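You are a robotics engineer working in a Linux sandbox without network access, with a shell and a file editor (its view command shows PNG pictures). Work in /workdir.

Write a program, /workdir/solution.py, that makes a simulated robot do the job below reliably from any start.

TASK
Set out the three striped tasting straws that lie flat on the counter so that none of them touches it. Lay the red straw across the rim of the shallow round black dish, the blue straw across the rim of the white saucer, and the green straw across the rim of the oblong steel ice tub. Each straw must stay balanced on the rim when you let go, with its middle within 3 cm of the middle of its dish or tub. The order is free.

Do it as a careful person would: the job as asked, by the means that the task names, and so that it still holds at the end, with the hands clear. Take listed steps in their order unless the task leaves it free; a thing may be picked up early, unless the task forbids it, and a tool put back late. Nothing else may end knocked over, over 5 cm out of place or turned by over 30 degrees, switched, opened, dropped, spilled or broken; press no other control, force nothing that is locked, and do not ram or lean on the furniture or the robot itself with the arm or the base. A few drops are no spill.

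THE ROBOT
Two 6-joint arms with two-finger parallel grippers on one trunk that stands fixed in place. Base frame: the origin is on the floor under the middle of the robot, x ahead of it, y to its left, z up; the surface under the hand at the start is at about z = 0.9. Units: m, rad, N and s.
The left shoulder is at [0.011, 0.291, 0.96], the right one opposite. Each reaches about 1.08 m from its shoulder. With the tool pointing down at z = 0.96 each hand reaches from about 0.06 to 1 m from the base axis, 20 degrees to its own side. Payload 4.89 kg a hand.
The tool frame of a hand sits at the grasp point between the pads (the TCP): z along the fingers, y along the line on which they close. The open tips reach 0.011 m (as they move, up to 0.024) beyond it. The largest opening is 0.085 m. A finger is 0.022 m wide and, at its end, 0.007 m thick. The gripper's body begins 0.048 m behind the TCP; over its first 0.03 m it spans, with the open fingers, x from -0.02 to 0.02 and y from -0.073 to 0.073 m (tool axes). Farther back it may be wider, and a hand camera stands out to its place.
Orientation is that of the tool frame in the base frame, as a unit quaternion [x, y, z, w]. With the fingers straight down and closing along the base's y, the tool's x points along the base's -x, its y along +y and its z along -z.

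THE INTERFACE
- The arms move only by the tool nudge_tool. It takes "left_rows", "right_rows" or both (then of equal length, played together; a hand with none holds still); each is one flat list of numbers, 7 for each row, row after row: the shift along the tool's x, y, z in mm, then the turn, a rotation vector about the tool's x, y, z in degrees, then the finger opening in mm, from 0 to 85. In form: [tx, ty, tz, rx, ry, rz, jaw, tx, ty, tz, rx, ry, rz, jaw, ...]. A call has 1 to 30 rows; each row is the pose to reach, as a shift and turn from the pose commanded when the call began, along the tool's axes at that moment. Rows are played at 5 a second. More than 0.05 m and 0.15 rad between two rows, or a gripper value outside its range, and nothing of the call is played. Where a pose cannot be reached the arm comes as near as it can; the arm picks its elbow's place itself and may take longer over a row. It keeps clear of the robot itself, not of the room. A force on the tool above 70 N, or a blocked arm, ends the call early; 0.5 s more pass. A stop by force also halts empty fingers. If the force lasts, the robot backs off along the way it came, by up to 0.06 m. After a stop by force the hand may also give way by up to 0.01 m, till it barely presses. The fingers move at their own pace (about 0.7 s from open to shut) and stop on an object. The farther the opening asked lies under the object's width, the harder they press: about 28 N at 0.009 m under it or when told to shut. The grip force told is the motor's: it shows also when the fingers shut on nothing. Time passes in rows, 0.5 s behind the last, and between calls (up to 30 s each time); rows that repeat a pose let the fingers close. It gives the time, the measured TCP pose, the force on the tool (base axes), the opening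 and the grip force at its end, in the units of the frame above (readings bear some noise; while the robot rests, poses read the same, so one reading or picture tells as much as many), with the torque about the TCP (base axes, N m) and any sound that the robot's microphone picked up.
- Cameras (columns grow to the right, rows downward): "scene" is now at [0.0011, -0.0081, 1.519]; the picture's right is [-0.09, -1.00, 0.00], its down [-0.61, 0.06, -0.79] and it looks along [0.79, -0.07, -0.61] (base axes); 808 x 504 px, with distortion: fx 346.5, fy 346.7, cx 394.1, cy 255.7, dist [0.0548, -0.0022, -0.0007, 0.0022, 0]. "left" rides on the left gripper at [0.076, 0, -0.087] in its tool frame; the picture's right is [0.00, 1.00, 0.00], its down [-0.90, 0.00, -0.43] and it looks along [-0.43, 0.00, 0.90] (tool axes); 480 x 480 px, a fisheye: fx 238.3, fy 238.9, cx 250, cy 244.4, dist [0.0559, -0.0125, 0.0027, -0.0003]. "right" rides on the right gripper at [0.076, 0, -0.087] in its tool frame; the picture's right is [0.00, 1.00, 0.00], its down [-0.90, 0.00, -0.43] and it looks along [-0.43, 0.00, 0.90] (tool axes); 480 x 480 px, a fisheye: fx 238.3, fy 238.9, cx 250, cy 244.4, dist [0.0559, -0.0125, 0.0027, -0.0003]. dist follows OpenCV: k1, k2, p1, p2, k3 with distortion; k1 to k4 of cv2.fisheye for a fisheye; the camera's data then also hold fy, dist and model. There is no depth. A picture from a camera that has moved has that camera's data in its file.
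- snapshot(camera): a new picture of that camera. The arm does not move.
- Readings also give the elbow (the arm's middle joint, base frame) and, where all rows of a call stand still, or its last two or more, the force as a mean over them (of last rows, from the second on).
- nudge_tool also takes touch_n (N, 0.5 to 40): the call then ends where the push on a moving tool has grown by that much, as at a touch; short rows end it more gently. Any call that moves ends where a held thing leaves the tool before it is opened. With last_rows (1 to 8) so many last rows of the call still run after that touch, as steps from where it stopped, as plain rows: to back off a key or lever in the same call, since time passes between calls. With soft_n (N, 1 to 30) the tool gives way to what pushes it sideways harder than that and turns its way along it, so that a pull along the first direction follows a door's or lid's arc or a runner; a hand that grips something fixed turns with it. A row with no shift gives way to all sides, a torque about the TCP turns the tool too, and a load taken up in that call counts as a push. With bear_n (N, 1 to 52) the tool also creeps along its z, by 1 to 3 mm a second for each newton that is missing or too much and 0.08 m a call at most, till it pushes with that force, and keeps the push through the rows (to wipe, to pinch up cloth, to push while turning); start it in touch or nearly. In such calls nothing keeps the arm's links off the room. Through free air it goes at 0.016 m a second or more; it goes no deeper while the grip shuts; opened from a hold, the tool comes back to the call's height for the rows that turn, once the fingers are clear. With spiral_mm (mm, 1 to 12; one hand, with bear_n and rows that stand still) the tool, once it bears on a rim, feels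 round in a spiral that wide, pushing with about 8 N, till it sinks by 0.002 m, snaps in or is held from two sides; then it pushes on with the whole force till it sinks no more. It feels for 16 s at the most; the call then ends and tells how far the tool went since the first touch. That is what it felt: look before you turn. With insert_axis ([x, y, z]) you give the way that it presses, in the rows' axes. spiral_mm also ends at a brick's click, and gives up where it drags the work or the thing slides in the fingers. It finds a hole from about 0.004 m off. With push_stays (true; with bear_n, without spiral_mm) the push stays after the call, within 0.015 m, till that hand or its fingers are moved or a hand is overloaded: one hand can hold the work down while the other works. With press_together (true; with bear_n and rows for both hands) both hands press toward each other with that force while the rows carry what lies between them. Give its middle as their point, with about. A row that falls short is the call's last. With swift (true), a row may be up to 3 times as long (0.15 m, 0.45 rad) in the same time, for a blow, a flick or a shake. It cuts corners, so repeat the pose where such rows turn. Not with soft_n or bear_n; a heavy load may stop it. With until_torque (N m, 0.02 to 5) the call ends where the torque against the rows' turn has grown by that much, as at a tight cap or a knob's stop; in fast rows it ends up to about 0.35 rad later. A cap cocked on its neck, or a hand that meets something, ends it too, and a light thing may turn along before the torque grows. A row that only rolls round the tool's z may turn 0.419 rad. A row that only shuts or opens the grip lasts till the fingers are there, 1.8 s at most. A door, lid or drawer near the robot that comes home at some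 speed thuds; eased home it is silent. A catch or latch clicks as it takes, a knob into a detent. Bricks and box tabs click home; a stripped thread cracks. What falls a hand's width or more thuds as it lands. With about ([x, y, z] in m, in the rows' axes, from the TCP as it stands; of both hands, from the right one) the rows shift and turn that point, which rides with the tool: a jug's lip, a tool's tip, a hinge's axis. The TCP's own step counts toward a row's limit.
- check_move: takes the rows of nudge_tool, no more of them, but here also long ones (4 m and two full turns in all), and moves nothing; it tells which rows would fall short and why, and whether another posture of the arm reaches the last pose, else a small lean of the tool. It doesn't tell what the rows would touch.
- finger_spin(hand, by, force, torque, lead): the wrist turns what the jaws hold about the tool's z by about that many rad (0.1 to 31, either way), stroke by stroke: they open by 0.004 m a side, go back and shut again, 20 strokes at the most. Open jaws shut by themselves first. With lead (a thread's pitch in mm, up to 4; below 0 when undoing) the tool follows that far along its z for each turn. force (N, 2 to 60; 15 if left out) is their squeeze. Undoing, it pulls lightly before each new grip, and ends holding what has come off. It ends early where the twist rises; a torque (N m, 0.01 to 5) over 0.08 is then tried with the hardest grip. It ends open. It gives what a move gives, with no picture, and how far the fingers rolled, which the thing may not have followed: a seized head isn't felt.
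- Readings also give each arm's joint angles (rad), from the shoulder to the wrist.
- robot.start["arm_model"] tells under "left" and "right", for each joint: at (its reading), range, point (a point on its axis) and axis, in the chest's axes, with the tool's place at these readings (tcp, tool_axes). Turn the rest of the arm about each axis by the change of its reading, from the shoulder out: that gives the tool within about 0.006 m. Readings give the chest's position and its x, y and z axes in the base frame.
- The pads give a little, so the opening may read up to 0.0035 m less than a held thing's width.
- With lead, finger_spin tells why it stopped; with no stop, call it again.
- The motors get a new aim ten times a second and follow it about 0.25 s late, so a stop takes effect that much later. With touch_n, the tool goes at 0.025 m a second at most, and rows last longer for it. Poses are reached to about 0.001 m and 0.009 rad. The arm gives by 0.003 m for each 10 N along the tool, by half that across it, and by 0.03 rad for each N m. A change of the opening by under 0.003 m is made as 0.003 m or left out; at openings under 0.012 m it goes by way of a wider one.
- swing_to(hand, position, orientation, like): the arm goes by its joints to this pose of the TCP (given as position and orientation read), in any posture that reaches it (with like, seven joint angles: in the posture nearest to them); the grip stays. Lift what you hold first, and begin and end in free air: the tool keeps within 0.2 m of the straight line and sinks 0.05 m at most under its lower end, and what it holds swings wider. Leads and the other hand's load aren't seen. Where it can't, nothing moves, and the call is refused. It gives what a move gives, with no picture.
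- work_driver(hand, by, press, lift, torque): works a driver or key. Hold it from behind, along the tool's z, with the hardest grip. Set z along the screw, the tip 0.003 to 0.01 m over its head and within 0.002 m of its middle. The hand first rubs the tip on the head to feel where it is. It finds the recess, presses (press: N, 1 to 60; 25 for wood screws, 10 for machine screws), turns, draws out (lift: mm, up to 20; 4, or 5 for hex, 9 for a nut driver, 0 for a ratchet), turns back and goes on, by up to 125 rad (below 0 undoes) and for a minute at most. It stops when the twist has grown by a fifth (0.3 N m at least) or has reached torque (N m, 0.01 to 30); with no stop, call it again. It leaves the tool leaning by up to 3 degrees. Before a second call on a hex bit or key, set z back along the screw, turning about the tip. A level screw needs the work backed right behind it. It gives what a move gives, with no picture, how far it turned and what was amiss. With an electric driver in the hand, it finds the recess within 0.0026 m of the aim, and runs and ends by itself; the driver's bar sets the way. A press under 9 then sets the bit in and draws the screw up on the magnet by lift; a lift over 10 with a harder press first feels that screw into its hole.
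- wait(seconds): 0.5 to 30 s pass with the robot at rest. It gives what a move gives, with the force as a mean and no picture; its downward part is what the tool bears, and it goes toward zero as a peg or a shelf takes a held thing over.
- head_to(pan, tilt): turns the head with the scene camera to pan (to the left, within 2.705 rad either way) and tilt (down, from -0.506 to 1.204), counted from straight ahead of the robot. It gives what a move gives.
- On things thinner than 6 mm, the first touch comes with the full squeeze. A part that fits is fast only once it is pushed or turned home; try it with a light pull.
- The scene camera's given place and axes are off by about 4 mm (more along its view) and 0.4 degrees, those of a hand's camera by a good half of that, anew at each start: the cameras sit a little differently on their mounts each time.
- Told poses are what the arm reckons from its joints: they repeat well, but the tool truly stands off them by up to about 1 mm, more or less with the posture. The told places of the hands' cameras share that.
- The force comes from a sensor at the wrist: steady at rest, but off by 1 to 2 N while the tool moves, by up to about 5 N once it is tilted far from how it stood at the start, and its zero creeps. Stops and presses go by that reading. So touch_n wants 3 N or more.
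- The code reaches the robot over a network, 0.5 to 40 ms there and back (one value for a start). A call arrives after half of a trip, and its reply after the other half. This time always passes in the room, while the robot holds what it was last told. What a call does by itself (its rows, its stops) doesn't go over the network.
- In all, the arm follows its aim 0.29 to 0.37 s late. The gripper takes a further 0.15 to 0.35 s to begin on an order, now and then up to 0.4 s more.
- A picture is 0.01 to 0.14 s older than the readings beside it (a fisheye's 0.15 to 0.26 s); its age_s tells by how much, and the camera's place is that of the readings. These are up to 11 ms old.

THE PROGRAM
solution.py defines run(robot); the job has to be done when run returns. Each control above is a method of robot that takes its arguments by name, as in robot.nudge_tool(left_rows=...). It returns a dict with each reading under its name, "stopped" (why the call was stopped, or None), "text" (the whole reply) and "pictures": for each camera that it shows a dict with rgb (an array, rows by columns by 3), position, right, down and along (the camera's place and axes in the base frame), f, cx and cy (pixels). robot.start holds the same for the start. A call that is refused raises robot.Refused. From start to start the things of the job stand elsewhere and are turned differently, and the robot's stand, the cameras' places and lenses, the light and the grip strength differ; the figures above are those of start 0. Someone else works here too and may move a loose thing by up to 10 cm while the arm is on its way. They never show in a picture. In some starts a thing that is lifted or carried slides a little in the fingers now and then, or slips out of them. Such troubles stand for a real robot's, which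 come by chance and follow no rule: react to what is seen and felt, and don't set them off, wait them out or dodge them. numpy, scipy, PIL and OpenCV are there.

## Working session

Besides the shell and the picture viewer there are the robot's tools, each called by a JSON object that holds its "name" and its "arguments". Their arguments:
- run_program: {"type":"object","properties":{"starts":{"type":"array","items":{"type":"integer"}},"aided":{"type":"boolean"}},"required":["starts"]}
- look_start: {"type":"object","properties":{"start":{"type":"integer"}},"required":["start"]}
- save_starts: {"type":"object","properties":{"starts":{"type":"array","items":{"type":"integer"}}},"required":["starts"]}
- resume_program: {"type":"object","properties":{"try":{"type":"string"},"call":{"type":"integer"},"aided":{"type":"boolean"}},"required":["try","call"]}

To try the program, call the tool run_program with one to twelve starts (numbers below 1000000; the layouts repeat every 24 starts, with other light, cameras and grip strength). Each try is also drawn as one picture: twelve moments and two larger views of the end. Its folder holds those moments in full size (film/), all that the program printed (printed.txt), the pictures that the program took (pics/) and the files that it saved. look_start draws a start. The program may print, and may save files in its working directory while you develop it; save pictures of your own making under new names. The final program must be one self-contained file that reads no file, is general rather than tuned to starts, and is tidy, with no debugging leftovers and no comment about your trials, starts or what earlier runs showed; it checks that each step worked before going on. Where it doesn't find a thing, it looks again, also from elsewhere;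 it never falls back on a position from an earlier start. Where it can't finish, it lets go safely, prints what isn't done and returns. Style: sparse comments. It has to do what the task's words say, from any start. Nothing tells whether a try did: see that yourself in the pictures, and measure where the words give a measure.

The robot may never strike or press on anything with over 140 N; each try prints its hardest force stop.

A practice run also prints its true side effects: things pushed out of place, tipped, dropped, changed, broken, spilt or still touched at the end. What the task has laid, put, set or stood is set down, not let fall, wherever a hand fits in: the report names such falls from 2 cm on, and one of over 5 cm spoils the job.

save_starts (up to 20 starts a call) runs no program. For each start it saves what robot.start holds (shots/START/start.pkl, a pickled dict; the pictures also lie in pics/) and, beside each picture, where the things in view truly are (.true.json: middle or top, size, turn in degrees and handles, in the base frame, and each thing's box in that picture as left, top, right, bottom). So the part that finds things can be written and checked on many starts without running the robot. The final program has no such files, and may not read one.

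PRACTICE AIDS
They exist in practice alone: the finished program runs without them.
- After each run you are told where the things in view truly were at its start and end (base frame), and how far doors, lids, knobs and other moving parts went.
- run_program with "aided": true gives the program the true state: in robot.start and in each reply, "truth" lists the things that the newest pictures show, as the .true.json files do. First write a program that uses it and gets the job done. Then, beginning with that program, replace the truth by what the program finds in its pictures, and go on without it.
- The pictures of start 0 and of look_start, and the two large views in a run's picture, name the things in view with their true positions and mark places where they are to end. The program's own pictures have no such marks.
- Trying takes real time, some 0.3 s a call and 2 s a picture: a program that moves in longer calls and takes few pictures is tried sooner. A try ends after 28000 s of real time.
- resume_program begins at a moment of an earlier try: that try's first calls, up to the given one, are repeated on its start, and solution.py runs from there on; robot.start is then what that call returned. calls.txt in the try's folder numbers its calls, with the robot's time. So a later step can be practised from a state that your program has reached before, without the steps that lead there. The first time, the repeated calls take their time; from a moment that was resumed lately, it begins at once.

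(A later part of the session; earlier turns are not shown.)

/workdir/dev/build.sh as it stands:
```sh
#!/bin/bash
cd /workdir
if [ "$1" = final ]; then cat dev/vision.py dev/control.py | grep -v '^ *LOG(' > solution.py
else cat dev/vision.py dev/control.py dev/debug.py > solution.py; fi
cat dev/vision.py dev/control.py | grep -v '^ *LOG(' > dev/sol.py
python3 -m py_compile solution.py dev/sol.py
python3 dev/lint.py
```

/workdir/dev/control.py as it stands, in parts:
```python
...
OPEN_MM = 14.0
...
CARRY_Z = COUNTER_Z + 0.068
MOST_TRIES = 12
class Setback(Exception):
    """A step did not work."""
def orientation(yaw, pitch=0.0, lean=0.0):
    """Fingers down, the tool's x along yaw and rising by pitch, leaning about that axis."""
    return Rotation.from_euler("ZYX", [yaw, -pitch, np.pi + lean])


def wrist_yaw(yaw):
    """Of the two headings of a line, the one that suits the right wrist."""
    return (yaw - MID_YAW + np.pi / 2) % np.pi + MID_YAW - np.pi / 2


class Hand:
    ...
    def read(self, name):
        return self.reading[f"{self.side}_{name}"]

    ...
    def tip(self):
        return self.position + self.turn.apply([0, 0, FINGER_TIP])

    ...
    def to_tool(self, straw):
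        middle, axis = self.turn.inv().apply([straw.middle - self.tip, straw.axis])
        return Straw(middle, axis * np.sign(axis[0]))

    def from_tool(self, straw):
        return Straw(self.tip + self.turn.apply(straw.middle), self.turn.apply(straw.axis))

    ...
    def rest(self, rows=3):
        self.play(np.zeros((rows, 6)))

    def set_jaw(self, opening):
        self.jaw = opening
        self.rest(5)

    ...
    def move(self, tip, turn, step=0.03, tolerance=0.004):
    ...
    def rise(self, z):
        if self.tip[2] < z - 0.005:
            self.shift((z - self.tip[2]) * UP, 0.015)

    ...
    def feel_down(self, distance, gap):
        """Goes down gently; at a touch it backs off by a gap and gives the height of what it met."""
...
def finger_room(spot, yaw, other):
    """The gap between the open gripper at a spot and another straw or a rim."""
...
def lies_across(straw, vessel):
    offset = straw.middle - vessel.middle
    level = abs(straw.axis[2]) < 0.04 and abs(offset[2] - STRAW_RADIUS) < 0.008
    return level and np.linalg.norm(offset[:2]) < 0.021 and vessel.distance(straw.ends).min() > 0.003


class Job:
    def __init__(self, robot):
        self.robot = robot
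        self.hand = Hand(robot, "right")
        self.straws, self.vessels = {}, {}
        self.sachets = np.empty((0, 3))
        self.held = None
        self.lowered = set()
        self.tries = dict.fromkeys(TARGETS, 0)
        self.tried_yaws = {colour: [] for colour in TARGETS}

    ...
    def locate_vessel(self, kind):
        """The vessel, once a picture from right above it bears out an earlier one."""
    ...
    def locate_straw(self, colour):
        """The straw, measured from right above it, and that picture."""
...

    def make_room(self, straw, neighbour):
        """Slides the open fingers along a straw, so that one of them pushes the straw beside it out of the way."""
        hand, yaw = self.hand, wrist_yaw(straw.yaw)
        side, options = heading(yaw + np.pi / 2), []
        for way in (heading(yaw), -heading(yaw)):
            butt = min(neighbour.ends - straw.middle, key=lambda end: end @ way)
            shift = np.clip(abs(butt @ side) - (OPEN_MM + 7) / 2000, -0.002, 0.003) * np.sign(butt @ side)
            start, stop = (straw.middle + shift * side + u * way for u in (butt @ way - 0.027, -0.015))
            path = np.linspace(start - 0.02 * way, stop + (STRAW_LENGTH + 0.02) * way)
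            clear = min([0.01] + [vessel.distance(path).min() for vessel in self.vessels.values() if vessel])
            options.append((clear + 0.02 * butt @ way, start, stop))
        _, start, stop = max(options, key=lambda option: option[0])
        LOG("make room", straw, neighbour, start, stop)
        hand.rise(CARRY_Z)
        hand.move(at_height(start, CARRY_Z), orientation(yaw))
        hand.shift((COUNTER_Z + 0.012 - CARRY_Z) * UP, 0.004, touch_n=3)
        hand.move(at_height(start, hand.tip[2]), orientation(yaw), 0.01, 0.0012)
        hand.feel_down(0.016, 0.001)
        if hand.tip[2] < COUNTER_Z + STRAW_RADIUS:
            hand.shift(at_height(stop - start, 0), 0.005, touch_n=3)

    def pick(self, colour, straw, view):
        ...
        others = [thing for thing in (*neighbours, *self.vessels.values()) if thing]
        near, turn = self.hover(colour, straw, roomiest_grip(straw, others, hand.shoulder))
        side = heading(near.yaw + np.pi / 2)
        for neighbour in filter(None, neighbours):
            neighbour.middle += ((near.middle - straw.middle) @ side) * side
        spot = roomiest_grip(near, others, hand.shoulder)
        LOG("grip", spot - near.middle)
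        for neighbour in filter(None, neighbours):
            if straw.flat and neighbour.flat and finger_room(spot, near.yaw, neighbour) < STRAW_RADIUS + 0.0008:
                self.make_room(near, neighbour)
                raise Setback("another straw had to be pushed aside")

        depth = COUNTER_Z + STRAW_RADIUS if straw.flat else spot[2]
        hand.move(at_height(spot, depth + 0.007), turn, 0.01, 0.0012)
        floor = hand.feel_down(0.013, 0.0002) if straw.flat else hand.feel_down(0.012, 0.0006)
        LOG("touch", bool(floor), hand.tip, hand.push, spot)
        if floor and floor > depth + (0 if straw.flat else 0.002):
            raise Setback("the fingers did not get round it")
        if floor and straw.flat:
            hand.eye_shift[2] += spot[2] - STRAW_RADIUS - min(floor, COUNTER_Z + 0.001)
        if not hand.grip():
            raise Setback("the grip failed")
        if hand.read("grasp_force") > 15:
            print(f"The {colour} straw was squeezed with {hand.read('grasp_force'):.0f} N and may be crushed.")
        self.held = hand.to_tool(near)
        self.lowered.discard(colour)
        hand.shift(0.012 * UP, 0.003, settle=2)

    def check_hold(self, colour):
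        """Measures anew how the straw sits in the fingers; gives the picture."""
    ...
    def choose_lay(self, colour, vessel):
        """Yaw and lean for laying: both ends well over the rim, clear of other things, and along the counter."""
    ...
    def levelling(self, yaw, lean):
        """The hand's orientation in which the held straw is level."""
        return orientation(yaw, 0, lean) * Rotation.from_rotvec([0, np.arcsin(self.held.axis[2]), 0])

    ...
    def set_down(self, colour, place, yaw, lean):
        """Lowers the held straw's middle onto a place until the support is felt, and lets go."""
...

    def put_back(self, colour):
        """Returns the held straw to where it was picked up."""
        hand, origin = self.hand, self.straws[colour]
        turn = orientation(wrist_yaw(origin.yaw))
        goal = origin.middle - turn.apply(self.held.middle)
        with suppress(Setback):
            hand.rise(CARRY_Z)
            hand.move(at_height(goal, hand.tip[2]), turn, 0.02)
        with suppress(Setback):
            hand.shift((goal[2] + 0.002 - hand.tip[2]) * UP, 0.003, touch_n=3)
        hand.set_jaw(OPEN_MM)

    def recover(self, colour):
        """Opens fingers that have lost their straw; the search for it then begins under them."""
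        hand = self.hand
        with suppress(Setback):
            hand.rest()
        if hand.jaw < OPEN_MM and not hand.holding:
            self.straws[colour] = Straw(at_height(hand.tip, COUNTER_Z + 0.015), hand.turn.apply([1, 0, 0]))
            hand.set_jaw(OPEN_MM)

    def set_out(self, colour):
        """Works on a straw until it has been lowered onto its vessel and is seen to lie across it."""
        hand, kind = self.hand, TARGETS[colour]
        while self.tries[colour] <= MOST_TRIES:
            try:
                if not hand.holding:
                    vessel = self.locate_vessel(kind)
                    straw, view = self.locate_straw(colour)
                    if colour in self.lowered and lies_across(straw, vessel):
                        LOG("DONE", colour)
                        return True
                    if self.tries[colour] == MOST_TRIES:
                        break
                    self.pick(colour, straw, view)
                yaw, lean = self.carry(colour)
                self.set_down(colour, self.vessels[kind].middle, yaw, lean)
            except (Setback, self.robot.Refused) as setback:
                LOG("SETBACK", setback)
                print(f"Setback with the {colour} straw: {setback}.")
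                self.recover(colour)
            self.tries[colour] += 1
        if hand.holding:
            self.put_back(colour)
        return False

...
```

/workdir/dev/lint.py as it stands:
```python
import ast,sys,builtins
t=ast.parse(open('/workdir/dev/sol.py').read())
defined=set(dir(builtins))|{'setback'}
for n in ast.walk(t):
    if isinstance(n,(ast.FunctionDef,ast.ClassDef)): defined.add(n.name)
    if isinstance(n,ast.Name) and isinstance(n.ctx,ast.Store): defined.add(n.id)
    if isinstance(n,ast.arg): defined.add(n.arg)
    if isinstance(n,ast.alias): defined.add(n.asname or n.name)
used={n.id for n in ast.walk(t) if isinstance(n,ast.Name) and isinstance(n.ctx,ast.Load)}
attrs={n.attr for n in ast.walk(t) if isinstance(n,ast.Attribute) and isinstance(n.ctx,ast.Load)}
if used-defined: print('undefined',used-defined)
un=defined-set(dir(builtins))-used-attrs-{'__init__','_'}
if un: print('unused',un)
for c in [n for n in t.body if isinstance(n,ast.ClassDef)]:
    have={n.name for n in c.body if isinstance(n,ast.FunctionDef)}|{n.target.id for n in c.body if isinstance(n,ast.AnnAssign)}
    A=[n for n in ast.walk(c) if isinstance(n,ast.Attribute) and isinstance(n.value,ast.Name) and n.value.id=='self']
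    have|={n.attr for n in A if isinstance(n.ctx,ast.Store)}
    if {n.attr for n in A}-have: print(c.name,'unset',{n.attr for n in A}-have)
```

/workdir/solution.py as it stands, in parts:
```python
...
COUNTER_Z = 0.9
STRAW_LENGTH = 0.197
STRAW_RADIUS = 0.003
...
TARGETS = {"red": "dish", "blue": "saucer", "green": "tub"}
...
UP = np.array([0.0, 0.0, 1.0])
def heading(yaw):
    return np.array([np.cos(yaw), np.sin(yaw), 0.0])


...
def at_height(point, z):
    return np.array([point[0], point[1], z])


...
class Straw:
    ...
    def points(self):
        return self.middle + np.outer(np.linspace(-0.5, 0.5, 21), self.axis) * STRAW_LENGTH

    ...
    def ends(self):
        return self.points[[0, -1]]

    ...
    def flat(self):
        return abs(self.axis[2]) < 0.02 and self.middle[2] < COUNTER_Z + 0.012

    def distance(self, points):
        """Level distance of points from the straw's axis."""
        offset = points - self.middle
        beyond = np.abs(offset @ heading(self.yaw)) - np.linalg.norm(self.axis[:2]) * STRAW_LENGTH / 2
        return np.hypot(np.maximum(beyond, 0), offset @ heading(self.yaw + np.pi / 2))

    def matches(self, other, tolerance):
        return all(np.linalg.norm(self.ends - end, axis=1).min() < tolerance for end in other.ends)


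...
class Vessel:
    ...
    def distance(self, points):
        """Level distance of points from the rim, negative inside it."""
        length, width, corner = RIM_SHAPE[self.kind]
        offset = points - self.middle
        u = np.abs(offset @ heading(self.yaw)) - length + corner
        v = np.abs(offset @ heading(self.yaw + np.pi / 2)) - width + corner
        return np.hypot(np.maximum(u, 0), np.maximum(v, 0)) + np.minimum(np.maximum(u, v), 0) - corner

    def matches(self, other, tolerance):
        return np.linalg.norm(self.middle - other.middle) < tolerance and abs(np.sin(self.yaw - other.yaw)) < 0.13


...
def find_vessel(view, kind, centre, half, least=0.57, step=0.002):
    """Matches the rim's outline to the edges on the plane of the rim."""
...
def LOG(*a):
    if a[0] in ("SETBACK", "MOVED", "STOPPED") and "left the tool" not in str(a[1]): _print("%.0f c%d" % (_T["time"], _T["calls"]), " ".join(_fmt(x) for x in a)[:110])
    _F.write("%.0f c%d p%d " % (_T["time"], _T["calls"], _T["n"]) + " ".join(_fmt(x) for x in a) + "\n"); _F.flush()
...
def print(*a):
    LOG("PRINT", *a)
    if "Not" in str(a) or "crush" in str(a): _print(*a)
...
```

```bash
cd /workdir; cp dev/control.py dev/control_before_lowcarry.py; python3 - <<'EOF'
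import re
p='dev/control.py'; s=open(p).read()
def sub(a,b):
    global s
    assert s.count(a)==1,(s.count(a),a)
    s=s.replace(a,b)
def method(name,new):
    global s
    m=re.search(r'    def %s\(.*?\n(?=\n    def |\n\ndef )'%name,s,re.S); assert m,name
    s=s[:m.start()]+new+s[m.end():]

sub("""        self.held = None
        self.lowered = set()
""","""        self.held = self.doubted = None
        self.homes = {}
        self.lowered = set()
""")

method('make_room','''    def clearance(self, points):
        """Level distance of points from the nearest vessel or the sugar caddy."""
        caddy = cdist(self.sachets[:, :2], points[:, :2]).min(axis=0, initial=1) - 0.03
        return np.min([caddy] + [vessel.distance(points) for vessel in self.vessels.values() if vessel], axis=0)

    def make_room(self, straw, neighbour):
        """Where there is space, slides the open fingers along a straw, so that one pushes its neighbour away."""
        hand, yaw = self.hand, wrist_yaw(straw.yaw)
        side, strokes = heading(yaw + np.pi / 2), []
        for way in (heading(yaw), -heading(yaw)):
            butt = min(neighbour.ends - straw.middle, key=lambda end: end @ way)
            shift = np.clip(abs(butt @ side) - (OPEN_MM + 7) / 2000, -0.002, 0.003) * np.sign(butt @ side)
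            path = straw.middle + shift * side + np.outer(np.linspace(butt @ way - 0.027, -0.015, 21), way)
            free = (self.clearance(path) > 0.025) & (self.clearance(path + (STRAW_LENGTH + 0.011) * way) > 0)
            strokes.append(path[np.logical_and.accumulate(free)])
        path = max(strokes, key=len)
        LOG("make room", straw, neighbour, [len(stroke) for stroke in strokes])
        if len(path) < 8:
            return False
        hand.rise(CARRY_Z)
        hand.move(at_height(path[0], CARRY_Z), orientation(yaw))
        if not hand.shift((COUNTER_Z + 0.012 - CARRY_Z) * UP, 0.004, touch_n=3):
            hand.move(at_height(path[0], hand.tip[2]), orientation(yaw), 0.01, 0.0012)
            hand.feel_down(0.016, 0.001)
        if hand.tip[2] < COUNTER_Z + STRAW_RADIUS:
            hand.shift(path[-1] - path[0], 0.005, touch_n=3)
        return True
''')
sub("""            if straw.flat and neighbour.flat and finger_room(spot, near.yaw, neighbour) < STRAW_RADIUS + 0.0008:
                self.make_room(near, neighbour)
                raise""","""            cramped = finger_room(spot, near.yaw, neighbour) < STRAW_RADIUS + 0.0008
            if cramped and straw.flat and neighbour.flat and self.make_room(near, neighbour):
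                raise""")
sub("""        self.held = hand.to_tool(near)
        self.lowered.discard(colour)
""","""        self.held = hand.to_tool(near)
        self.homes[colour] = near if straw.flat else self.homes.get(colour, near)
        self.lowered.discard(colour)
""")

method('carry','''    def hold_over(self, place, yaw, lean=0.0):
        """Carries the held straw low and level to over a place."""
        hand, turn = self.hand, self.levelling(yaw, lean)
        hand.rise(CARRY_Z + max(hand.tip[2] - hand.from_tool(self.held).ends[:, 2].min(), 0))
        hand.move(at_height(place - turn.apply(self.held.middle), CARRY_Z), turn, 0.02)

    def carry(self, colour):
        """Brings the held straw over its vessel, following it if it has moved; gives the yaw and lean for laying."""
        kind = TARGETS[colour]
        # A vessel that was in doubt, and was then found unmoved, just doesn't show well from so low.
        unmoved, self.doubted = self.doubted, None
        for _ in range(3):
            vessel = self.vessels[kind]
            yaw, lean = self.choose_lay(colour, vessel)
            self.hold_over(vessel.middle, yaw, lean)
            view = self.check_hold(colour)
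            seen = find_vessel(view, kind, vessel.middle, (0.06, 0.06), 0.52)
            LOG("over", kind, seen, np.degrees([yaw, lean]))
            if any(sighting and sighting.matches(vessel, 0.013) for sighting in (seen, unmoved)):
                self.tried_yaws[colour].append(yaw)
                return yaw, lean
            moved = find_vessel(view, kind, vessel.middle, (0.11, 0.11), 0.66)
            LOG("follow", kind, moved)
            if not moved:
                break
            self.vessels[kind] = moved
        self.doubted = vessel
        raise Setback(f"the {kind} is not where it was seen")
''')

method('put_back','''    def put_back(self, colour):
        """Lowers the held straw onto the counter where it last lay flat."""
        hand, home = self.hand, self.homes[colour]
        with suppress(Setback):
            self.hold_over(home.middle, wrist_yaw(home.yaw))
        if hand.holding and not hand.shift((COUNTER_Z + 0.008 - hand.tip[2]) * UP, 0.003, touch_n=3):
            hand.feel_down(0.012, 0.0002)
''')
method('recover','''    def recover(self, colour):
        """Frees the fingers; if they had the straw, the search for it begins under them."""
        hand = self.hand
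        with suppress(Setback):
            hand.rest()
            if hand.holding:
                self.put_back(colour)
        if hand.jaw < OPEN_MM:
            self.straws[colour] = Straw(at_height(hand.tip, COUNTER_Z + 0.015), hand.turn.apply([1, 0, 0]))
            hand.set_jaw(OPEN_MM)
''')
method('set_out','''    def set_out(self, colour):
        """Works on a straw until it has been lowered onto its vessel and is seen to lie across it."""
        kind = TARGETS[colour]
        while self.tries[colour] <= MOST_TRIES:
            try:
                vessel = self.locate_vessel(kind)
                straw, view = self.locate_straw(colour)
                if colour in self.lowered and lies_across(straw, vessel):
                    LOG("DONE", colour)
                    return True
                if self.tries[colour] == MOST_TRIES:
                    break
                self.pick(colour, straw, view)
                yaw, lean = self.carry(colour)
                self.set_down(colour, self.vessels[kind].middle, yaw, lean)
            except (Setback, self.robot.Refused) as setback:
                LOG("SETBACK", setback)
                print(f"Setback with the {colour} straw: {setback}.")
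                self.recover(colour)
            self.tries[colour] += 1
        return False
''')
open(p,'w').write(s)
EOF
cat > dev/exp_moved.py <<'EOF'

_carry = Job.carry
_done = set()
def _misled(self, colour):
    if colour not in _done:
        _done.add(colour)
        rng = np.random.default_rng(int(abs(self.robot.start["right_position"][0]) * 1e4) + len(colour))
        v = self.vessels[TARGETS[colour]]
        for _ in range(50):
            off = rng.uniform(0.02, 0.1) * heading(rng.uniform(0, 6.3))
            p = v.middle + off
            if cdist(self.sachets[:, :2], p[None, :2]).min(initial=1) > 0.12 and 0.45 < p[0] < 0.92 and p[1] < 0.26: break
        self.vessels[v.kind] = Vessel(v.kind, p, v.yaw, v.score)
        LOG("MISLED", v.kind, off)
    return _carry(self, colour)
Job.carry = _misled
EOF
dev/build.sh; cat dev/exp_moved.py >> solution.py; python3 -m py_compile solution.py
```

```text
(no output)
```

{"name": "run_program", "arguments": {"starts": [0,3,6,11,12,19], "aided": true}}

```text
start 0: the program ran to its end; ended at 255 s after 192 calls; force stops 0; side effects: none; picture: runs/022_start0/film.png
truly, at the start (base frame, m): paper straw middle [0.627, -0.022, 0.903], turned -90.0 degrees; rimming dish middle [0.745, -0.02, 0.913], turned 20.0 degrees; paper straw middle [0.551, -0.218, 0.903], turned -90.0 degrees; saucer middle [0.855, -0.236, 0.91], turned 115.0 degrees; paper straw middle [0.587, -0.023, 0.903], turned -90.0 degrees; ice tub middle [0.522, 0.197, 0.925], turned 51.0 degrees; ice cube middle [0.479, 0.175, 0.917], turned 59.0 degrees; ice cube middle [0.51, 0.15, 0.917], turned 51.0 degrees; ice cube middle [0.506, 0.209, 0.917], turned 54.0 degrees; ice cube middle [0.538, 0.184, 0.917],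 turned 62.0 degrees; ice cube middle [0.534, 0.244, 0.917], turned 39.0 degrees; ice cube middle [0.565, 0.219, 0.917], turned 37.0 degrees; sugar sachet middle [0.72, 0.165, 0.939]; sweetener sachet middle [0.728, 0.165, 0.94]; sponge middle [0.61, -0.5, 0.916]; sugar sachet middle [0.719, 0.212, 0.936]
truly, at the end (base frame, m): paper straw middle [0.749, -0.022, 0.929], turned -90.0 degrees; rimming dish middle [0.745, -0.02, 0.913], turned 20.0 degrees; paper straw middle [0.859, -0.239, 0.923], turned -90.0 degrees; saucer middle [0.855, -0.236, 0.91], turned 115.0 degrees; paper straw middle [0.524, 0.196, 0.953], turned -70.0 degrees; ice tub middle [0.522, 0.197, 0.925], turned 51.0 degrees; sponge middle [0.61, -0.5, 0.916]; stemless glass middle [0.566, 0.77, 0.959], turned -43.0 degrees; stemless glass middle [0.638, 0.687, 0.959], turned -168.0 degrees; coaster middle [0.6, -0.68, 0.909], turned -70.0 degrees; coaster middle [0.6, -0.68, 0.903], turned -90.0 degrees; stemless glass middle [0.643, 0.601, 0.959], turned 67.0 degrees; stemless glass middle [0.65, 0.782, 0.959], turned 4.0 degrees; stemless glass middle [0.64, 0.51, 0.959], turned -58.0 degrees; wine glass middle [0.666, 0.866, 1.015], turned 145.0 degrees; stemless glass middle [0.722, 0.693, 0.959], turned -121.0 degrees
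truly, parts that move: top counter drawer slides from 0 (shut) to 400 (open) mm: 0 at the start, 0 to 0 on the way, 0 at the end; kitchen scale tare button slides from 0 (shut) to 2 (open) mm: -0 at the start, -0 to -0 on the way, -0 at the end
51 c29 SETBACK the saucer is not where it was seen

start 3: the program ran to its end; ended at 287 s after 225 calls; force stops 0; side effects: none; picture: runs/022_start3/film.png
truly, at the start (base frame, m): paper straw middle [0.447, -0.074, 0.903], turned -90.0 degrees; rimming dish middle [0.707, 0.056, 0.913], turned -3.0 degrees; paper straw middle [0.581, -0.089, 0.903], turned -90.0 degrees; saucer middle [0.816, -0.155, 0.91], turned 116.0 degrees; paper straw middle [0.539, -0.115, 0.903], turned -90.0 degrees; ice tub middle [0.476, 0.265, 0.925], turned 112.0 degrees; sugar sachet middle [0.67, 0.265, 0.939]; sweetener sachet middle [0.678, 0.265, 0.94]; sugar sachet middle [0.669, 0.312, 0.936]; sugar sachet middle [0.678, 0.312, 0.936]; sweetener sachet middle [0.743, 0.265, 0.949]; sugar sachet middle [0.67, 0.359, 0.939]; sugar sachet middle [0.752, 0.265, 0.951]; sweetener sachet middle [0.678, 0.359, 0.94]; sugar sachet middle [0.746, 0.312, 0.953]; sugar sachet middle [0.753, 0.312, 0.953]
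truly, at the end (base frame, m): paper straw middle [0.709, 0.053, 0.929], turned -90.0 degrees; rimming dish middle [0.707, 0.056, 0.913], turned -3.0 degrees; paper straw middle [0.816, -0.174, 0.923], turned -90.0 degrees; saucer middle [0.816, -0.155, 0.91], turned 116.0 degrees; paper straw middle [0.474, 0.264, 0.953], turned -80.0 degrees; ice tub middle [0.476, 0.265, 0.925], turned 112.0 degrees; sponge middle [0.56, -0.4, 0.916]; coaster middle [0.55, -0.58, 0.909], turned -70.0 degrees; coaster middle [0.55, -0.58, 0.903], turned -90.0 degrees; stemless glass middle [0.593, 0.701, 0.959], turned 67.0 degrees; stemless glass middle [0.59, 0.61, 0.959], turned -58.0 degrees; stemless glass middle [0.588, 0.787, 0.959], turned -168.0 degrees; highball glass middle [0.56, -0.72, 0.983], turned 161.0 degrees; stemless glass middle [0.595, 0.523, 0.959], turned 177.0 degrees; kitchen scale tare button middle [0.714, -0.515, 0.919], slid to -0.0 (shut 0.0, open 0.002); stemless glass middle [0.676, 0.704, 0.959], turned 114.0 degrees
truly, parts that move: kitchen scale tare button slides from 0 (shut) to 2 (open) mm: -0 at the start, -0 to -0 on the way, -0 at the end; top counter drawer slides from 0 (shut) to 400 (open) mm: 0 at the start, 0 to 0 on the way, 0 at the end
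49 c28 SETBACK it slipped out of the fingers
140 c104 SETBACK the dish is not where it was seen

start 6: the program ran to its end; ended at 344 s after 271 calls; force stops 0; side effects: none; picture: runs/022_start6/film.png
truly, at the start (base frame, m): paper straw middle [0.498, -0.128, 0.903], turned -90.0 degrees; rimming dish middle [0.851, -0.009, 0.913], turned -88.0 degrees; paper straw middle [0.577, -0.131, 0.903], turned -90.0 degrees; saucer middle [0.808, -0.319, 0.91], turned -69.0 degrees; paper straw middle [0.631, -0.118, 0.903], turned -90.0 degrees; ice tub middle [0.58, 0.108, 0.925], turned 71.0 degrees; sponge middle [0.61, -0.5, 0.916]; ice cube middle [0.561, 0.114, 0.917], turned 75.0 degrees; ice cube middle [0.547, 0.073, 0.917], turned 80.0 degrees; ice cube middle [0.575, 0.156, 0.917], turned 59.0 degrees; ice cube middle [0.599, 0.102, 0.917], turned 82.0 degrees; ice cube middle [0.585, 0.06, 0.917], turned 72.0 degrees; kitchen scale tare button middle [0.764, -0.615, 0.919], slid to -0.0 (shut 0.0, open 0.002); ice cube middle [0.613, 0.143, 0.917], turned 58.0 degrees; coaster middle [0.6, -0.68, 0.909], turned -70.0 degrees; coaster middle [0.6, -0.68, 0.903], turned -90.0 degrees
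truly, at the end (base frame, m): paper straw middle [0.855, -0.01, 0.929], turned -90.0 degrees; rimming dish middle [0.851, -0.009, 0.913], turned -88.0 degrees; paper straw middle [0.814, -0.322, 0.923], turned -90.0 degrees; saucer middle [0.808, -0.319, 0.91], turned -69.0 degrees; paper straw middle [0.581, 0.108, 0.953], turned -95.0 degrees; ice tub middle [0.58, 0.108, 0.925], turned 71.0 degrees; sponge middle [0.61, -0.5, 0.916]; stemless glass middle [0.566, 0.77, 0.959], turned -43.0 degrees; stemless glass middle [0.638, 0.687, 0.959], turned -168.0 degrees; coaster middle [0.6, -0.68, 0.909], turned -70.0 degrees; coaster middle [0.6, -0.68, 0.903], turned -90.0 degrees; stemless glass middle [0.642, 0.602, 0.959], turned 67.0 degrees; stemless glass middle [0.65, 0.782, 0.959], turned 4.0 degrees; stemless glass middle [0.64, 0.51, 0.959], turned -58.0 degrees; wine glass middle [0.666, 0.866, 1.015], turned 145.0 degrees; stemless glass middle [0.722, 0.693, 0.959], turned -121.0 degrees
truly, parts that move: kitchen scale tare button slides from 0 (shut) to 2 (open) mm: -0 at the start, -0 to -0 on the way, -0 at the end; top counter drawer slides from 0 (shut) to 400 (open) mm: 0 at the start, 0 to 0 on the way, 0 at the end
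52 c33 SETBACK the dish is not where it was seen
163 c123 SETBACK the saucer is not where it was seen
253 c194 SETBACK the tub is not where it was seen

start 11: the program ran to its end; ended at 358 s after 299 calls; force stops 0; side effects: glass of straws straw9 broken; picture: runs/022_start11/film.png
truly, at the start (base frame, m): paper straw middle [0.484, -0.117, 0.903], turned -90.0 degrees; rimming dish middle [0.831, 0.069, 0.913], turned -163.0 degrees; paper straw middle [0.512, -0.132, 0.903], turned -90.0 degrees; saucer middle [0.757, -0.261, 0.91], turned 134.0 degrees; paper straw middle [0.592, -0.268, 0.903], turned -90.0 degrees; ice tub middle [0.523, 0.143, 0.925], turned 153.0 degrees; sponge middle [0.61, -0.45, 0.916]; ice cube middle [0.475, 0.145, 0.917], turned 141.0 degrees; ice cube middle [0.514, 0.125, 0.917], turned 156.0 degrees; ice cube middle [0.493, 0.181, 0.917], turned 139.0 degrees; ice cube middle [0.532, 0.161, 0.917], turned 163.0 degrees; ice cube middle [0.553, 0.105, 0.917], turned 161.0 degrees; ice cube middle [0.571, 0.141, 0.917], turned 153.0 degrees; kitchen scale tare button middle [0.764, -0.565, 0.919], slid to -0.0 (shut 0.0, open 0.002); coaster middle [0.6, -0.63, 0.909], turned -70.0 degrees; coaster middle [0.6, -0.63, 0.903], turned -90.0 degrees
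truly, at the end (base frame, m): paper straw middle [0.834, 0.069, 0.929], turned -95.0 degrees; rimming dish middle [0.831, 0.069, 0.913], turned -163.0 degrees; paper straw middle [0.757, -0.257, 0.923], turned -90.0 degrees; saucer middle [0.757, -0.261, 0.91], turned 134.0 degrees; paper straw middle [0.522, 0.141, 0.953], turned -90.0 degrees; ice tub middle [0.523, 0.143, 0.925], turned 153.0 degrees; sponge middle [0.61, -0.45, 0.916]; coaster middle [0.6, -0.63, 0.909], turned -70.0 degrees; stemless glass middle [0.566, 0.82, 0.959], turned -43.0 degrees; coaster middle [0.6, -0.63, 0.903], turned -90.0 degrees; stemless glass middle [0.638, 0.737, 0.959], turned -168.0 degrees; stemless glass middle [0.642, 0.652, 0.959], turned 67.0 degrees; stemless glass middle [0.64, 0.56, 0.959], turned -58.0 degrees; stemless glass middle [0.65, 0.832, 0.959], turned 4.0 degrees; highball glass middle [0.61, -0.77, 0.983], turned 161.0 degrees; stemless glass middle [0.645, 0.474, 0.959], turned 177.0 degrees
truly, parts that move: kitchen scale tare button slides from 0 (shut) to 2 (open) mm: -0 at the start, -0 to -0 on the way, -0 at the end; top counter drawer slides from 0 (shut) to 400 (open) mm: 0 at the start, 0 to 0 on the way, 0 at the end
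53 c35 SETBACK the dish is not where it was seen
The red straw was squeezed with 18 N and may be crushed.
148 c124 SETBACK it slipped out of the fingers
238 c195 SETBACK it slipped out of the fingers
282 c226 SETBACK it slipped out of the fingers

start 12: the program ran to its end; ended at 312 s after 245 calls; force stops 0; side effects: none; picture: runs/022_start12/film.png
truly, at the start (base frame, m): paper straw middle [0.547, -0.08, 0.903], turned -90.0 degrees; rimming dish middle [0.921, -0.182, 0.913], turned -99.0 degrees; paper straw middle [0.51, -0.126, 0.903], turned -90.0 degrees; saucer middle [0.716, -0.301, 0.91], turned 159.0 degrees; paper straw middle [0.721, -0.024, 0.903], turned -90.0 degrees; ice tub middle [0.555, 0.104, 0.925], turned -146.0 degrees; ice cube middle [0.544, 0.121, 0.917], turned -136.0 degrees; ice cube middle [0.566, 0.087, 0.917], turned -143.0 degrees; ice cube middle [0.507, 0.096, 0.917], turned -160.0 degrees; ice cube middle [0.58, 0.145, 0.917], turned -146.0 degrees; ice cube middle [0.53, 0.063, 0.917], turned -158.0 degrees; ice cube middle [0.603, 0.112, 0.917], turned -138.0 degrees; sugar sachet middle [0.72, 0.165, 0.939]; sweetener sachet middle [0.728, 0.165, 0.94]; sugar sachet middle [0.719, 0.212, 0.936]; sugar sachet middle [0.727, 0.212, 0.936]
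truly, at the end (base frame, m): paper straw middle [0.922, -0.185, 0.929], turned -90.0 degrees; rimming dish middle [0.921, -0.182, 0.913], turned -99.0 degrees; paper straw middle [0.719, -0.299, 0.923], turned -90.0 degrees; saucer middle [0.716, -0.301, 0.91], turned 158.0 degrees; paper straw middle [0.557, 0.102, 0.953], turned -90.0 degrees; ice tub middle [0.555, 0.104, 0.925], turned -146.0 degrees; sponge middle [0.61, -0.5, 0.916]; stemless glass middle [0.566, 0.77, 0.959], turned -43.0 degrees; stemless glass middle [0.638, 0.687, 0.959], turned -168.0 degrees; coaster middle [0.6, -0.68, 0.909], turned -70.0 degrees; coaster middle [0.6, -0.68, 0.903], turned -90.0 degrees; stemless glass middle [0.642, 0.602, 0.959], turned 67.0 degrees; stemless glass middle [0.65, 0.782, 0.959], turned 4.0 degrees; stemless glass middle [0.64, 0.51, 0.959], turned -58.0 degrees; wine glass middle [0.666, 0.866, 1.015], turned 145.0 degrees; stemless glass middle [0.722, 0.693, 0.959], turned -121.0 degrees
truly, parts that move: top counter drawer slides from 0 (shut) to 400 (open) mm: 0 at the start, 0 to 0 on the way, 0 at the end; kitchen scale tare button slides from 0 (shut) to 2 (open) mm: -0 at the start, -0 to -0 on the way, -0 at the end
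59 c39 SETBACK the dish is not where it was seen
224 c170 SETBACK the tub is not where it was seen

start 19: the program ran to its end; ended at 428 s after 341 calls; force stops 0; side effects: none; picture: runs/022_start19/film.png
truly, at the start (base frame, m): paper straw middle [0.517, -0.167, 0.903], turned -90.0 degrees; rimming dish middle [0.809, 0.003, 0.913], turned 145.0 degrees; paper straw middle [0.487, -0.088, 0.903], turned -90.0 degrees; saucer middle [0.679, -0.25, 0.91], turned 48.0 degrees; paper straw middle [0.555, 0.059, 0.903], turned -90.0 degrees; ice tub middle [0.491, 0.258, 0.925], turned 131.0 degrees; ice cube middle [0.505, 0.212, 0.917], turned 139.0 degrees; ice cube middle [0.535, 0.238, 0.917], turned 131.0 degrees; ice cube middle [0.476, 0.245, 0.917], turned 134.0 degrees; ice cube middle [0.506, 0.271, 0.917], turned 142.0 degrees; sugar sachet middle [0.67, 0.215, 0.939]; sweetener sachet middle [0.678, 0.215, 0.94]; ice cube middle [0.447, 0.278, 0.917], turned 119.0 degrees; ice cube middle [0.477, 0.304, 0.917], turned 117.0 degrees; sugar sachet middle [0.669, 0.262, 0.936]; sugar sachet middle [0.678, 0.262, 0.936]
truly, at the end (base frame, m): paper straw middle [0.813, 0.0, 0.929], turned -90.0 degrees; rimming dish middle [0.809, 0.003, 0.913], turned 145.0 degrees; paper straw middle [0.682, -0.251, 0.923], turned -91.0 degrees; saucer middle [0.679, -0.25, 0.91], turned 48.0 degrees; paper straw middle [0.494, 0.263, 0.953], turned -105.0 degrees; ice tub middle [0.491, 0.258, 0.925], turned 131.0 degrees; sponge middle [0.56, -0.45, 0.916]; stemless glass middle [0.516, 0.82, 0.959], turned -43.0 degrees; coaster middle [0.55, -0.63, 0.909], turned -70.0 degrees; coaster middle [0.55, -0.63, 0.903], turned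 -90.0 degrees; stemless glass middle [0.593, 0.651, 0.959], turned 67.0 degrees; stemless glass middle [0.588, 0.737, 0.959], turned -168.0 degrees; stemless glass middle [0.59, 0.56, 0.959], turned -58.0 degrees; stemless glass middle [0.6, 0.832, 0.959], turned 4.0 degrees; kitchen scale tare button middle [0.714, -0.565, 0.919], slid to -0.0 (shut 0.0, open 0.002); highball glass middle [0.56, -0.77, 0.983], turned 161.0 degrees
truly, parts that move: top counter drawer slides from 0 (shut) to 400 (open) mm: 0 at the start, 0 to 0 on the way, 0 at the end; kitchen scale tare button slides from 0 (shut) to 2 (open) mm: -0 at the start, -0 to -0 on the way, -0 at the end
53 c33 SETBACK the dish is not where it was seen
144 c114 SETBACK the saucer is not where it was seen
252 c190 SETBACK the tub is not where it was seen
305 c227 SETBACK it slipped out of the fingers
343 c260 SETBACK the tub is not where it was seen
```

```bash
cd /workdir; grep -v PRINT runs/022_start11/log.txt | head -48 | cut -c1-210; echo; grep -v PRINT runs/022_start3/log.txt | head -36 | cut -c1-210
```

```text
11 c5 p1 overview red:S[0.492 -0.118 0.9030 y90.0 p0.0 s0.06 e(8 -1 0)] blue:S[0.518 -0.130 0.9030 y90.0 p0.0 s0.06 e(6 2 0)] green:S[0.602 -0.270 0.9030 y90.0 p0.0 s0.05 e(10 -2 0)] dish:V[0.846 0.074 y0 s0.75
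21 c13 p2 vessel dish V[0.834 0.070 y0 s0.92 e(3 1)]
23 c16 p3 locate red S[0.484 -0.116 0.9013 y89.7 p0.1 s1.00 e(-0 1 -2)]
27 c20 p4 hover red S[0.484 -0.116 0.9031 y89.6 p-0.0 s1.00 e(-0 1 0)] True [ 0.     -0.0014  0.    ]
27 c20 p4 grip [0. 0. 0.]
36 c25 p4 touch True [ 0.4844 -0.1161  0.8996] 0.6000 [ 0.4839 -0.1159  0.9031]
38 c26 p4 gripped 5.5000 -0.2000 0.0057 1.8000
42 c28 p4 gripped 5.5000 -0.6000 0.0061 0.0000
46 c30 p4 gripped 4.5000 -0.4000 0.0053 3.4000
47 c31 p4 MISLED dish [-0.0304 -0.0566  0.    ]
53 c35 p5 INHAND [ 1.2  0.  22. ] (0.9670 0.9760) -90.0000 23
53 c35 p5 held S[0.804 0.014 0.9711 y-90.1 p-0.1 s1.00 e(-0 2 0)] [-0.8655  0.5209 -2.6426] [1.     0.0052 0.0002] 0.0053 3.3000
53 c35 p5 over dish V[0.830 0.057 y0 s0.55 e(-1 -12)] [-90.   0.]
53 c35 p5 follow dish None
53 c35 p5 SETBACK the dish is not where it was seen
59 c37 p5 STOPPED stopped in row 20 (right hand): the held thing left the tool; the commanded pose is now the measured one (0.4839 -0.1162 0.9917)
65 c45 p6 vessel dish V[0.832 0.067 y0 s0.86 e(1 -2)]
66 c52 p7 vessel dish V[0.834 0.069 y0 s0.93 e(3 0)]
68 c55 p8 locate red S[0.486 -0.111 0.9003 y89.3 p-0.1 s1.00 e(0 1 -3)]
72 c59 p9 hover red S[0.486 -0.110 0.9025 y89.3 p-0.1 s1.00 e(0 2 -1)] True [ 0.     -0.0014  0.0005]
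72 c59 p9 grip [0. 0. 0.]
80 c63 p9 touch True [ 0.4859 -0.1093  0.8997] -0.3000 [ 0.4861 -0.1101  0.9025]
82 c64 p9 gripped 5.5000 -0.2000 0.0057 0.0000
86 c66 p9 gripped 5.5000 -0.3000 0.0057 0.0000
89 c68 p9 gripped 4.5000 -0.2000 0.0034 17.9000
98 c76 p10 INHAND [ 2.2 -0.1 23.2] (0.9650 0.9740) -95.0000 36
98 c76 p10 held S[0.833 0.069 0.9692 y-95.4 p-0.4 s1.00 e(-0 1 0)] [ 0.7556  0.0996 -1.5656] [1.     0.0081 0.0002] 0.0034 17.5000
98 c76 p10 over dish V[0.834 0.067 y0 s0.86 e(3 -2)] [-95.  14.]
101 c79 p11 INHAND [ 1.8 -0.4 22.8] (0.9290 0.9390) -95.0000 36
101 c79 p11 held S[0.832 0.070 0.9335 y-95.3 p-0.1 s1.00 e(-1 1 -1)] [ 0.9236  0.5679 -1.4389] [1.     0.0073 0.0034] 0.0034 18.3000
108 c84 p11 rim 0.0001 2.5000
116 c94 p12 vessel dish V[0.832 0.067 y0 s0.83 e(1 -2)]
117 c102 p13 locate red S[0.836 0.070 0.9274 y84.7 p-0.0 s1.00 e(2 1 -2)]
117 c102 p13 DONE red
120 c105 p14 vessel saucer V[0.756 -0.260 y0 s0.90 e(-1 1)]
122 c108 p15 locate blue S[0.511 -0.132 0.9012 y89.7 p-0.0 s1.00 e(-1 0 -2)]
126 c112 p16 hover blue S[0.512 -0.131 0.9026 y89.7 p0.1 s1.00 e(-0 1 -0)] True [ 0.     -0.0014  0.0002]
126 c112 p16 grip [0. 0. 0.]
132 c115 p16 touch True [ 0.5119 -0.1304  0.8995] 0.6000 [ 0.5117 -0.1309  0.9026]
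134 c116 p16 gripped 5.5000 0.3000 0.0061 0.5000
138 c118 p16 gripped 5.5000 0.5000 0.0061 0.1000
142 c120 p16 gripped 4.5000 0.3000 0.0053 3.3000
144 c121 p16 MISLED saucer [-0.01   -0.0827  0.    ]
148 c124 p16 STOPPED stopped in row 11 (right hand): the held thing left the tool; the commanded pose is now the measured one (0.6662 -0.2699 0.9924)
148 c124 p16 SETBACK it slipped out of the fingers
154 c130 p17 vessel saucer V[0.756 -0.261 y0 s0.92 e(-1 0)]
155 c133 p18 vessel saucer V[0.756 -0.261 y0 s0.92 e(-1 0)]
157 c136 p19 locate blue S[0.632 -0.249 0.9005 y89.5 p-0.0 s1.00 e(-2 -4 -2)]

11 c5 p1 overview red:S[0.444 -0.080 0.9030 y90.0 p0.0 s0.05 e(-3 -6 0)] blue:S[0.576 -0.094 0.9030 y90.0 p0.0 s0.06 e(-5 -5 0)] green:S[0.534 -0.122 0.9030 y90.0 p0.0 s0.05 e(-5 -7 0)] dish:V[0.698 0.048 y0 s0
20 c8 p2 vessel saucer V[0.814 -0.162 y0 s0.89 e(-2 -7)]
23 c11 p3 locate blue S[0.581 -0.095 0.9022 y90.0 p-0.2 s1.00 e(0 -6 -1)]
27 c15 p4 hover blue S[0.581 -0.094 0.9034 y89.7 p-0.3 s1.00 e(-0 -5 0)] True [0.     0.0014 0.    ]
27 c15 p4 grip [0. 0. 0.]
33 c18 p4 touch True [ 0.581  -0.0947  0.8997] 0.7000 [ 0.5808 -0.0944  0.9034]
35 c19 p4 gripped 5.5000 0.8000 0.0059 3.5000
39 c21 p4 gripped 5.5000 0.5000 0.0059 0.1000
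43 c23 p4 gripped 4.5000 0.1000 0.0051 6.3000
45 c24 p4 MISLED saucer [0.0657 0.0514 0.    ]
49 c28 p4 STOPPED stopped in row 9 (right hand): the held thing left the tool; the commanded pose is now the measured one (0.7555 -0.1041 0.9912)
49 c28 p4 SETBACK it slipped out of the fingers
55 c37 p5 vessel saucer V[0.816 -0.163 y0 s0.93 e(-0 -8)]
56 c40 p6 vessel saucer V[0.816 -0.163 y0 s0.92 e(-0 -8)]
58 c43 p7 locate blue S[0.710 -0.104 0.9158 y91.0 p8.1 s1.00 e(0 -7 -1)]
60 c46 p8 locate blue S[0.711 -0.104 0.9157 y90.8 p8.4 s1.00 e(1 -7 -1)]
64 c50 p9 hover blue S[0.711 -0.103 0.9159 y90.6 p8.1 s1.00 e(1 -6 -1)] False [0.     0.0014 0.0007]
64 c50 p9 grip [0. 0. 0.]
72 c54 p9 touch False [ 0.7103 -0.1028  0.9108] 0.2000 [ 0.7106 -0.1031  0.9159]
73 c55 p9 gripped 5.5000 0.3000 0.0059 0.2000
77 c57 p9 gripped 5.5000 0.1000 0.0059 0.2000
82 c59 p9 gripped 4.5000 0.0000 0.0051 6.3000
87 c64 p10 INHAND [-7.1  0.4 19. ] (0.9680 0.9770) -90.0000 67
87 c64 p10 held S[0.815 -0.145 0.9731 y-90.5 p-0.2 s0.91 e(0 11 0)] [-18.3559   0.2549  -5.4725] [ 0.9999  0.008  -0.0066] 0.0051 6.8000
87 c64 p10 over saucer V[0.818 -0.165 y0 s0.87 e(2 -10)] [-90.   0.]
91 c67 p11 INHAND [-6.9  0.6 19.7] (0.9230 0.9320) -90.0000 67
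91 c67 p11 held S[0.817 -0.162 0.9272 y-90.7 p-0.2 s0.91 e(1 12 0)] [-18.7462  -0.0648  -4.9615] [ 0.9999  0.0103 -0.0055] 0.0051 6.1000
98 c72 p11 rim -0.0001 1.6000
106 c78 p12 vessel saucer V[0.818 -0.163 y0 s0.74 e(2 -8)]
108 c81 p13 locate blue S[0.817 -0.181 0.9217 y89.9 p-0.6 s1.00 e(1 -7 -1)]
108 c81 p13 DONE blue
110 c84 p14 vessel dish V[0.710 0.048 y0 s0.96 e(3 -8)]
113 c87 p15 locate red S[0.448 -0.081 0.9017 y90.0 p-0.2 s1.00 e(1 -7 -1)]
117 c91 p16 hover red S[0.447 -0.079 0.9027 y89.8 p-0.2 s1.00 e(-0 -5 -0)] True [0.     0.0014 0.0007]
117 c91 p16 grip [0. 0. 0.]
123 c94 p16 touch True [ 0.4472 -0.0792  0.8997] 0.7000 [ 0.447  -0.0792  0.9027]
```

```bash
cd /workdir; for s in 0 3 6 11 12 19; do echo == $s; grep -E "MISLED|follow| over " runs/022_start$s/log.txt | cut -c1-110; done
```

```text
== 0
45 c25 p4 MISLED saucer [ 0.0467 -0.0252  0.    ]
51 c29 p5 over saucer V[0.859 -0.245 y0 s0.64 e(4 -9)] [-90.   0.]
51 c29 p5 follow saucer None
109 c67 p10 over saucer V[0.857 -0.241 y0 s0.83 e(2 -5)] [-90.   0.]
157 c106 p16 MISLED dish [0.005  0.0461 0.    ]
161 c110 p17 over dish V[0.749 -0.022 y0 s0.95 e(4 -2)] [-90.   0.]
161 c110 p17 follow dish V[0.749 -0.022 y0 s0.95 e(4 -2)]
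163 c113 p18 over dish V[0.747 -0.024 y0 s0.90 e(2 -4)] [-90.   0.]
209 c149 p24 MISLED tub [-0.0394  0.0034  0.    ]
214 c153 p25 over tub V[0.525 0.195 y51 s0.67 e(3 -2)] [-70.   0.]
214 c153 p25 follow tub V[0.525 0.195 y51 s0.67 e(3 -2)]
216 c156 p26 over tub V[0.527 0.195 y51 s0.70 e(5 -2)] [-70.   0.]
== 3
45 c24 p4 MISLED saucer [0.0657 0.0514 0.    ]
87 c64 p10 over saucer V[0.818 -0.165 y0 s0.87 e(2 -10)] [-90.   0.]
135 c100 p16 MISLED dish [-0.0554 -0.0524  0.    ]
140 c104 p17 over dish V[0.711 0.048 y0 s0.55 e(4 -8)] [-90.   0.]
140 c104 p17 follow dish None
192 c138 p22 over dish V[0.711 0.048 y0 s0.86 e(4 -8)] [-90.   0.]
239 c176 p28 MISLED tub [ 0.0209 -0.0034  0.    ]
245 c180 p29 over tub V[0.475 0.259 y111 s0.73 e(-1 -6)] [-125.   -0.]
245 c180 p29 follow tub V[0.475 0.259 y111 s0.73 e(-1 -6)]
248 c183 p30 over tub V[0.481 0.259 y111 s0.58 e(5 -6)] [-80.   0.]
== 6
46 c27 p4 MISLED dish [ 0.0192 -0.0449  0.    ]
52 c33 p5 over dish V[0.855 -0.015 y0 s0.60 e(4 -6)] [-90.   8.]
52 c33 p5 follow dish None
111 c77 p10 over dish V[0.855 -0.013 y0 s0.83 e(4 -4)] [-90.   8.]
156 c119 p16 MISLED saucer [ 0.054  -0.0288  0.    ]
163 c123 p17 over saucer V[0.812 -0.323 y0 s0.59 e(4 -4)] [-90.   0.]
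163 c123 p17 follow saucer None
199 c153 p22 over saucer V[0.810 -0.323 y0 s0.85 e(2 -4)] [-90.   0.]
249 c190 p28 MISLED tub [ 0.0059 -0.0889  0.    ]
253 c194 p29 over tub None [-95.   0.]
253 c194 p29 follow tub None
306 c228 p34 over tub V[0.580 0.107 y72 s0.63 e(-0 -1)] [-95.   0.]
== 11
47 c31 p4 MISLED dish [-0.0304 -0.0566  0.    ]
53 c35 p5 over dish V[0.830 0.057 y0 s0.55 e(-1 -12)] [-90.   0.]
53 c35 p5 follow dish None
98 c76 p10 over dish V[0.834 0.067 y0 s0.86 e(3 -2)] [-95.  14.]
144 c121 p16 MISLED saucer [-0.01   -0.0827  0.    ]
189 c157 p21 over saucer V[0.756 -0.263 y0 s0.87 e(-1 -2)] [-90.   0.]
237 c193 p27 MISLED tub [-0.0208  0.084   0.    ]
322 c254 p35 over tub V[0.525 0.144 y153 s0.60 e(2 1)] [-90.   0.]
== 12
52 c35 p5 MISLED dish [-0.0582 -0.0501  0.    ]
59 c39 p6 over dish V[0.922 -0.184 y0 s0.54 e(1 -2)] [-90.   0.]
59 c39 p6 follow dish None
115 c79 p11 over dish V[0.924 -0.184 y0 s0.81 e(3 -2)] [-90.   8.]
162 c122 p17 MISLED saucer [0.0341 0.0588 0.    ]
168 c126 p18 over saucer V[0.718 -0.299 y0 s0.77 e(2 2)] [-90.   0.]
168 c126 p18 follow saucer V[0.718 -0.299 y0 s0.77 e(2 2)]
170 c129 p19 over saucer V[0.716 -0.303 y0 s0.82 e(0 -2)] [-90.   0.]
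219 c166 p25 MISLED tub [ 0.0212 -0.0226  0.    ]
224 c170 p26 over tub V[0.557 0.101 y33 s0.56 e(2 -3)] [-90.   0.]
224 c170 p26 follow tub None
276 c203 p31 over tub V[0.557 0.101 y33 s0.75 e(2 -3)] [-90.   0.]
== 19
47 c29 p4 MISLED dish [ 0.022  -0.0789  0.    ]
53 c33 p5 over dish None [-90.   0.]
53 c33 p5 follow dish None
90 c67 p10 over dish V[0.812 0.001 y0 s0.85 e(3 -2)] [-90.   0.]
138 c110 p16 MISLED saucer [ 0.0473 -0.073   0.    ]
144 c114 p17 over saucer None [-90.   0.]
144 c114 p17 follow saucer None
200 c150 p22 over saucer V[0.679 -0.251 y0 s0.81 e(0 -1)] [-90.   0.]
247 c186 p28 MISLED tub [-0.0198 -0.0158  0.    ]
252 c190 p29 over tub None [-105.    0.]
252 c190 p29 follow tub None
343 c260 p38 over tub None [-105.    0.]
343 c260 p38 follow tub None
391 c293 p42 over tub None [-105.    0.]
```

```bash
cd /workdir; cat > dev/t10.py <<'EOF'
import glob,re,collections
rows=[]
for f in sorted(glob.glob('runs/0*/log.txt')):
    cur=[]
    for l in open(f):
        m=re.search(r'gripped ([\d.]+) (\S+) ([\d.]+) ([\d.]+)',l)
        if m:
            cur.append((float(m[1]),float(m[3])*1000,float(m[4])))
        elif cur and 'MOVED' not in l:
            rows.append((f.split('/')[1],cur)); cur=[]
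C=collections.defaultdict(list)
for r,c in rows:
    if len(c)>=3 and c[-1][0]==4.5 and c[0][0]==5.5:
        a,b=c[-3],c[-2]
        C[(round(b[1],1),'F' if b[2]>1 else '0')].append((r,c))
for k in sorted(C):
    v=C[k]; print(k,len(v),'crush',sum(c[-1][2]>12 for r,c in v), 'final w',collections.Counter(round(c[-1][1],1) for r,c in v).most_common())
print()
for r,c in rows:
    if any(x[2]>12 for x in c): print(r,[(a,round(b,1),f) for a,b,f in c][-5:])
EOF
python3 dev/t10.py | cut -c1-200 | tail -60
```

```text
(5.1, 'F') 1 crush 0 final w [(5.1, 1)]
(5.3, 'F') 2 crush 1 final w [(5.3, 1), (2.5, 1)]
(5.5, '0') 6 crush 0 final w [(5.1, 4), (5.3, 1), (5.5, 1)]
(5.6, '0') 2 crush 0 final w [(5.3, 2)]
(5.6, 'F') 1 crush 0 final w [(5.3, 1)]
(5.7, '0') 6 crush 2 final w [(5.3, 2), (4.2, 1), (5.1, 1), (5.7, 1), (3.4, 1)]
(5.7, 'F') 5 crush 0 final w [(5.7, 3), (5.3, 2)]
(5.9, '0') 87 crush 1 final w [(5.1, 30), (5.2, 25), (5.3, 22), (5.6, 8), (2.2, 1), (4.1, 1)]
(6.0, '0') 21 crush 0 final w [(5.1, 9), (5.2, 7), (5.3, 4), (5.5, 1)]
(6.1, '0') 28 crush 0 final w [(5.3, 25), (5.7, 3)]

013_start13 [(5.7, 6.4, 0.0), (14.0, 14.3, 0.1), (4.5, 3.1, 25.5)]
013_start18 [(5.7, 6.8, 0.0), (14.0, 13.6, 0.1), (4.5, 2.4, 28.1)]
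013_start19 [(5.7, 6.2, 0.1), (14.0, 13.7, 0.0), (4.5, 2.7, 27.2)]
016_start11 [(5.5, 6.5, 0.1), (5.5, 5.7, 1.9), (5.5, 5.7, 0.1), (4.5, 4.2, 18.1)]
016_start4 [(5.5, 5.3, 5.9), (5.5, 5.3, 5.7), (4.5, 2.5, 30.9)]
016_start6 [(5.5, 5.9, 0.1), (5.5, 5.9, 0.0), (4.5, 2.2, 35.2)]
022_start11 [(5.5, 5.7, 0.0), (5.5, 5.7, 0.0), (4.5, 3.4, 17.9)]
```

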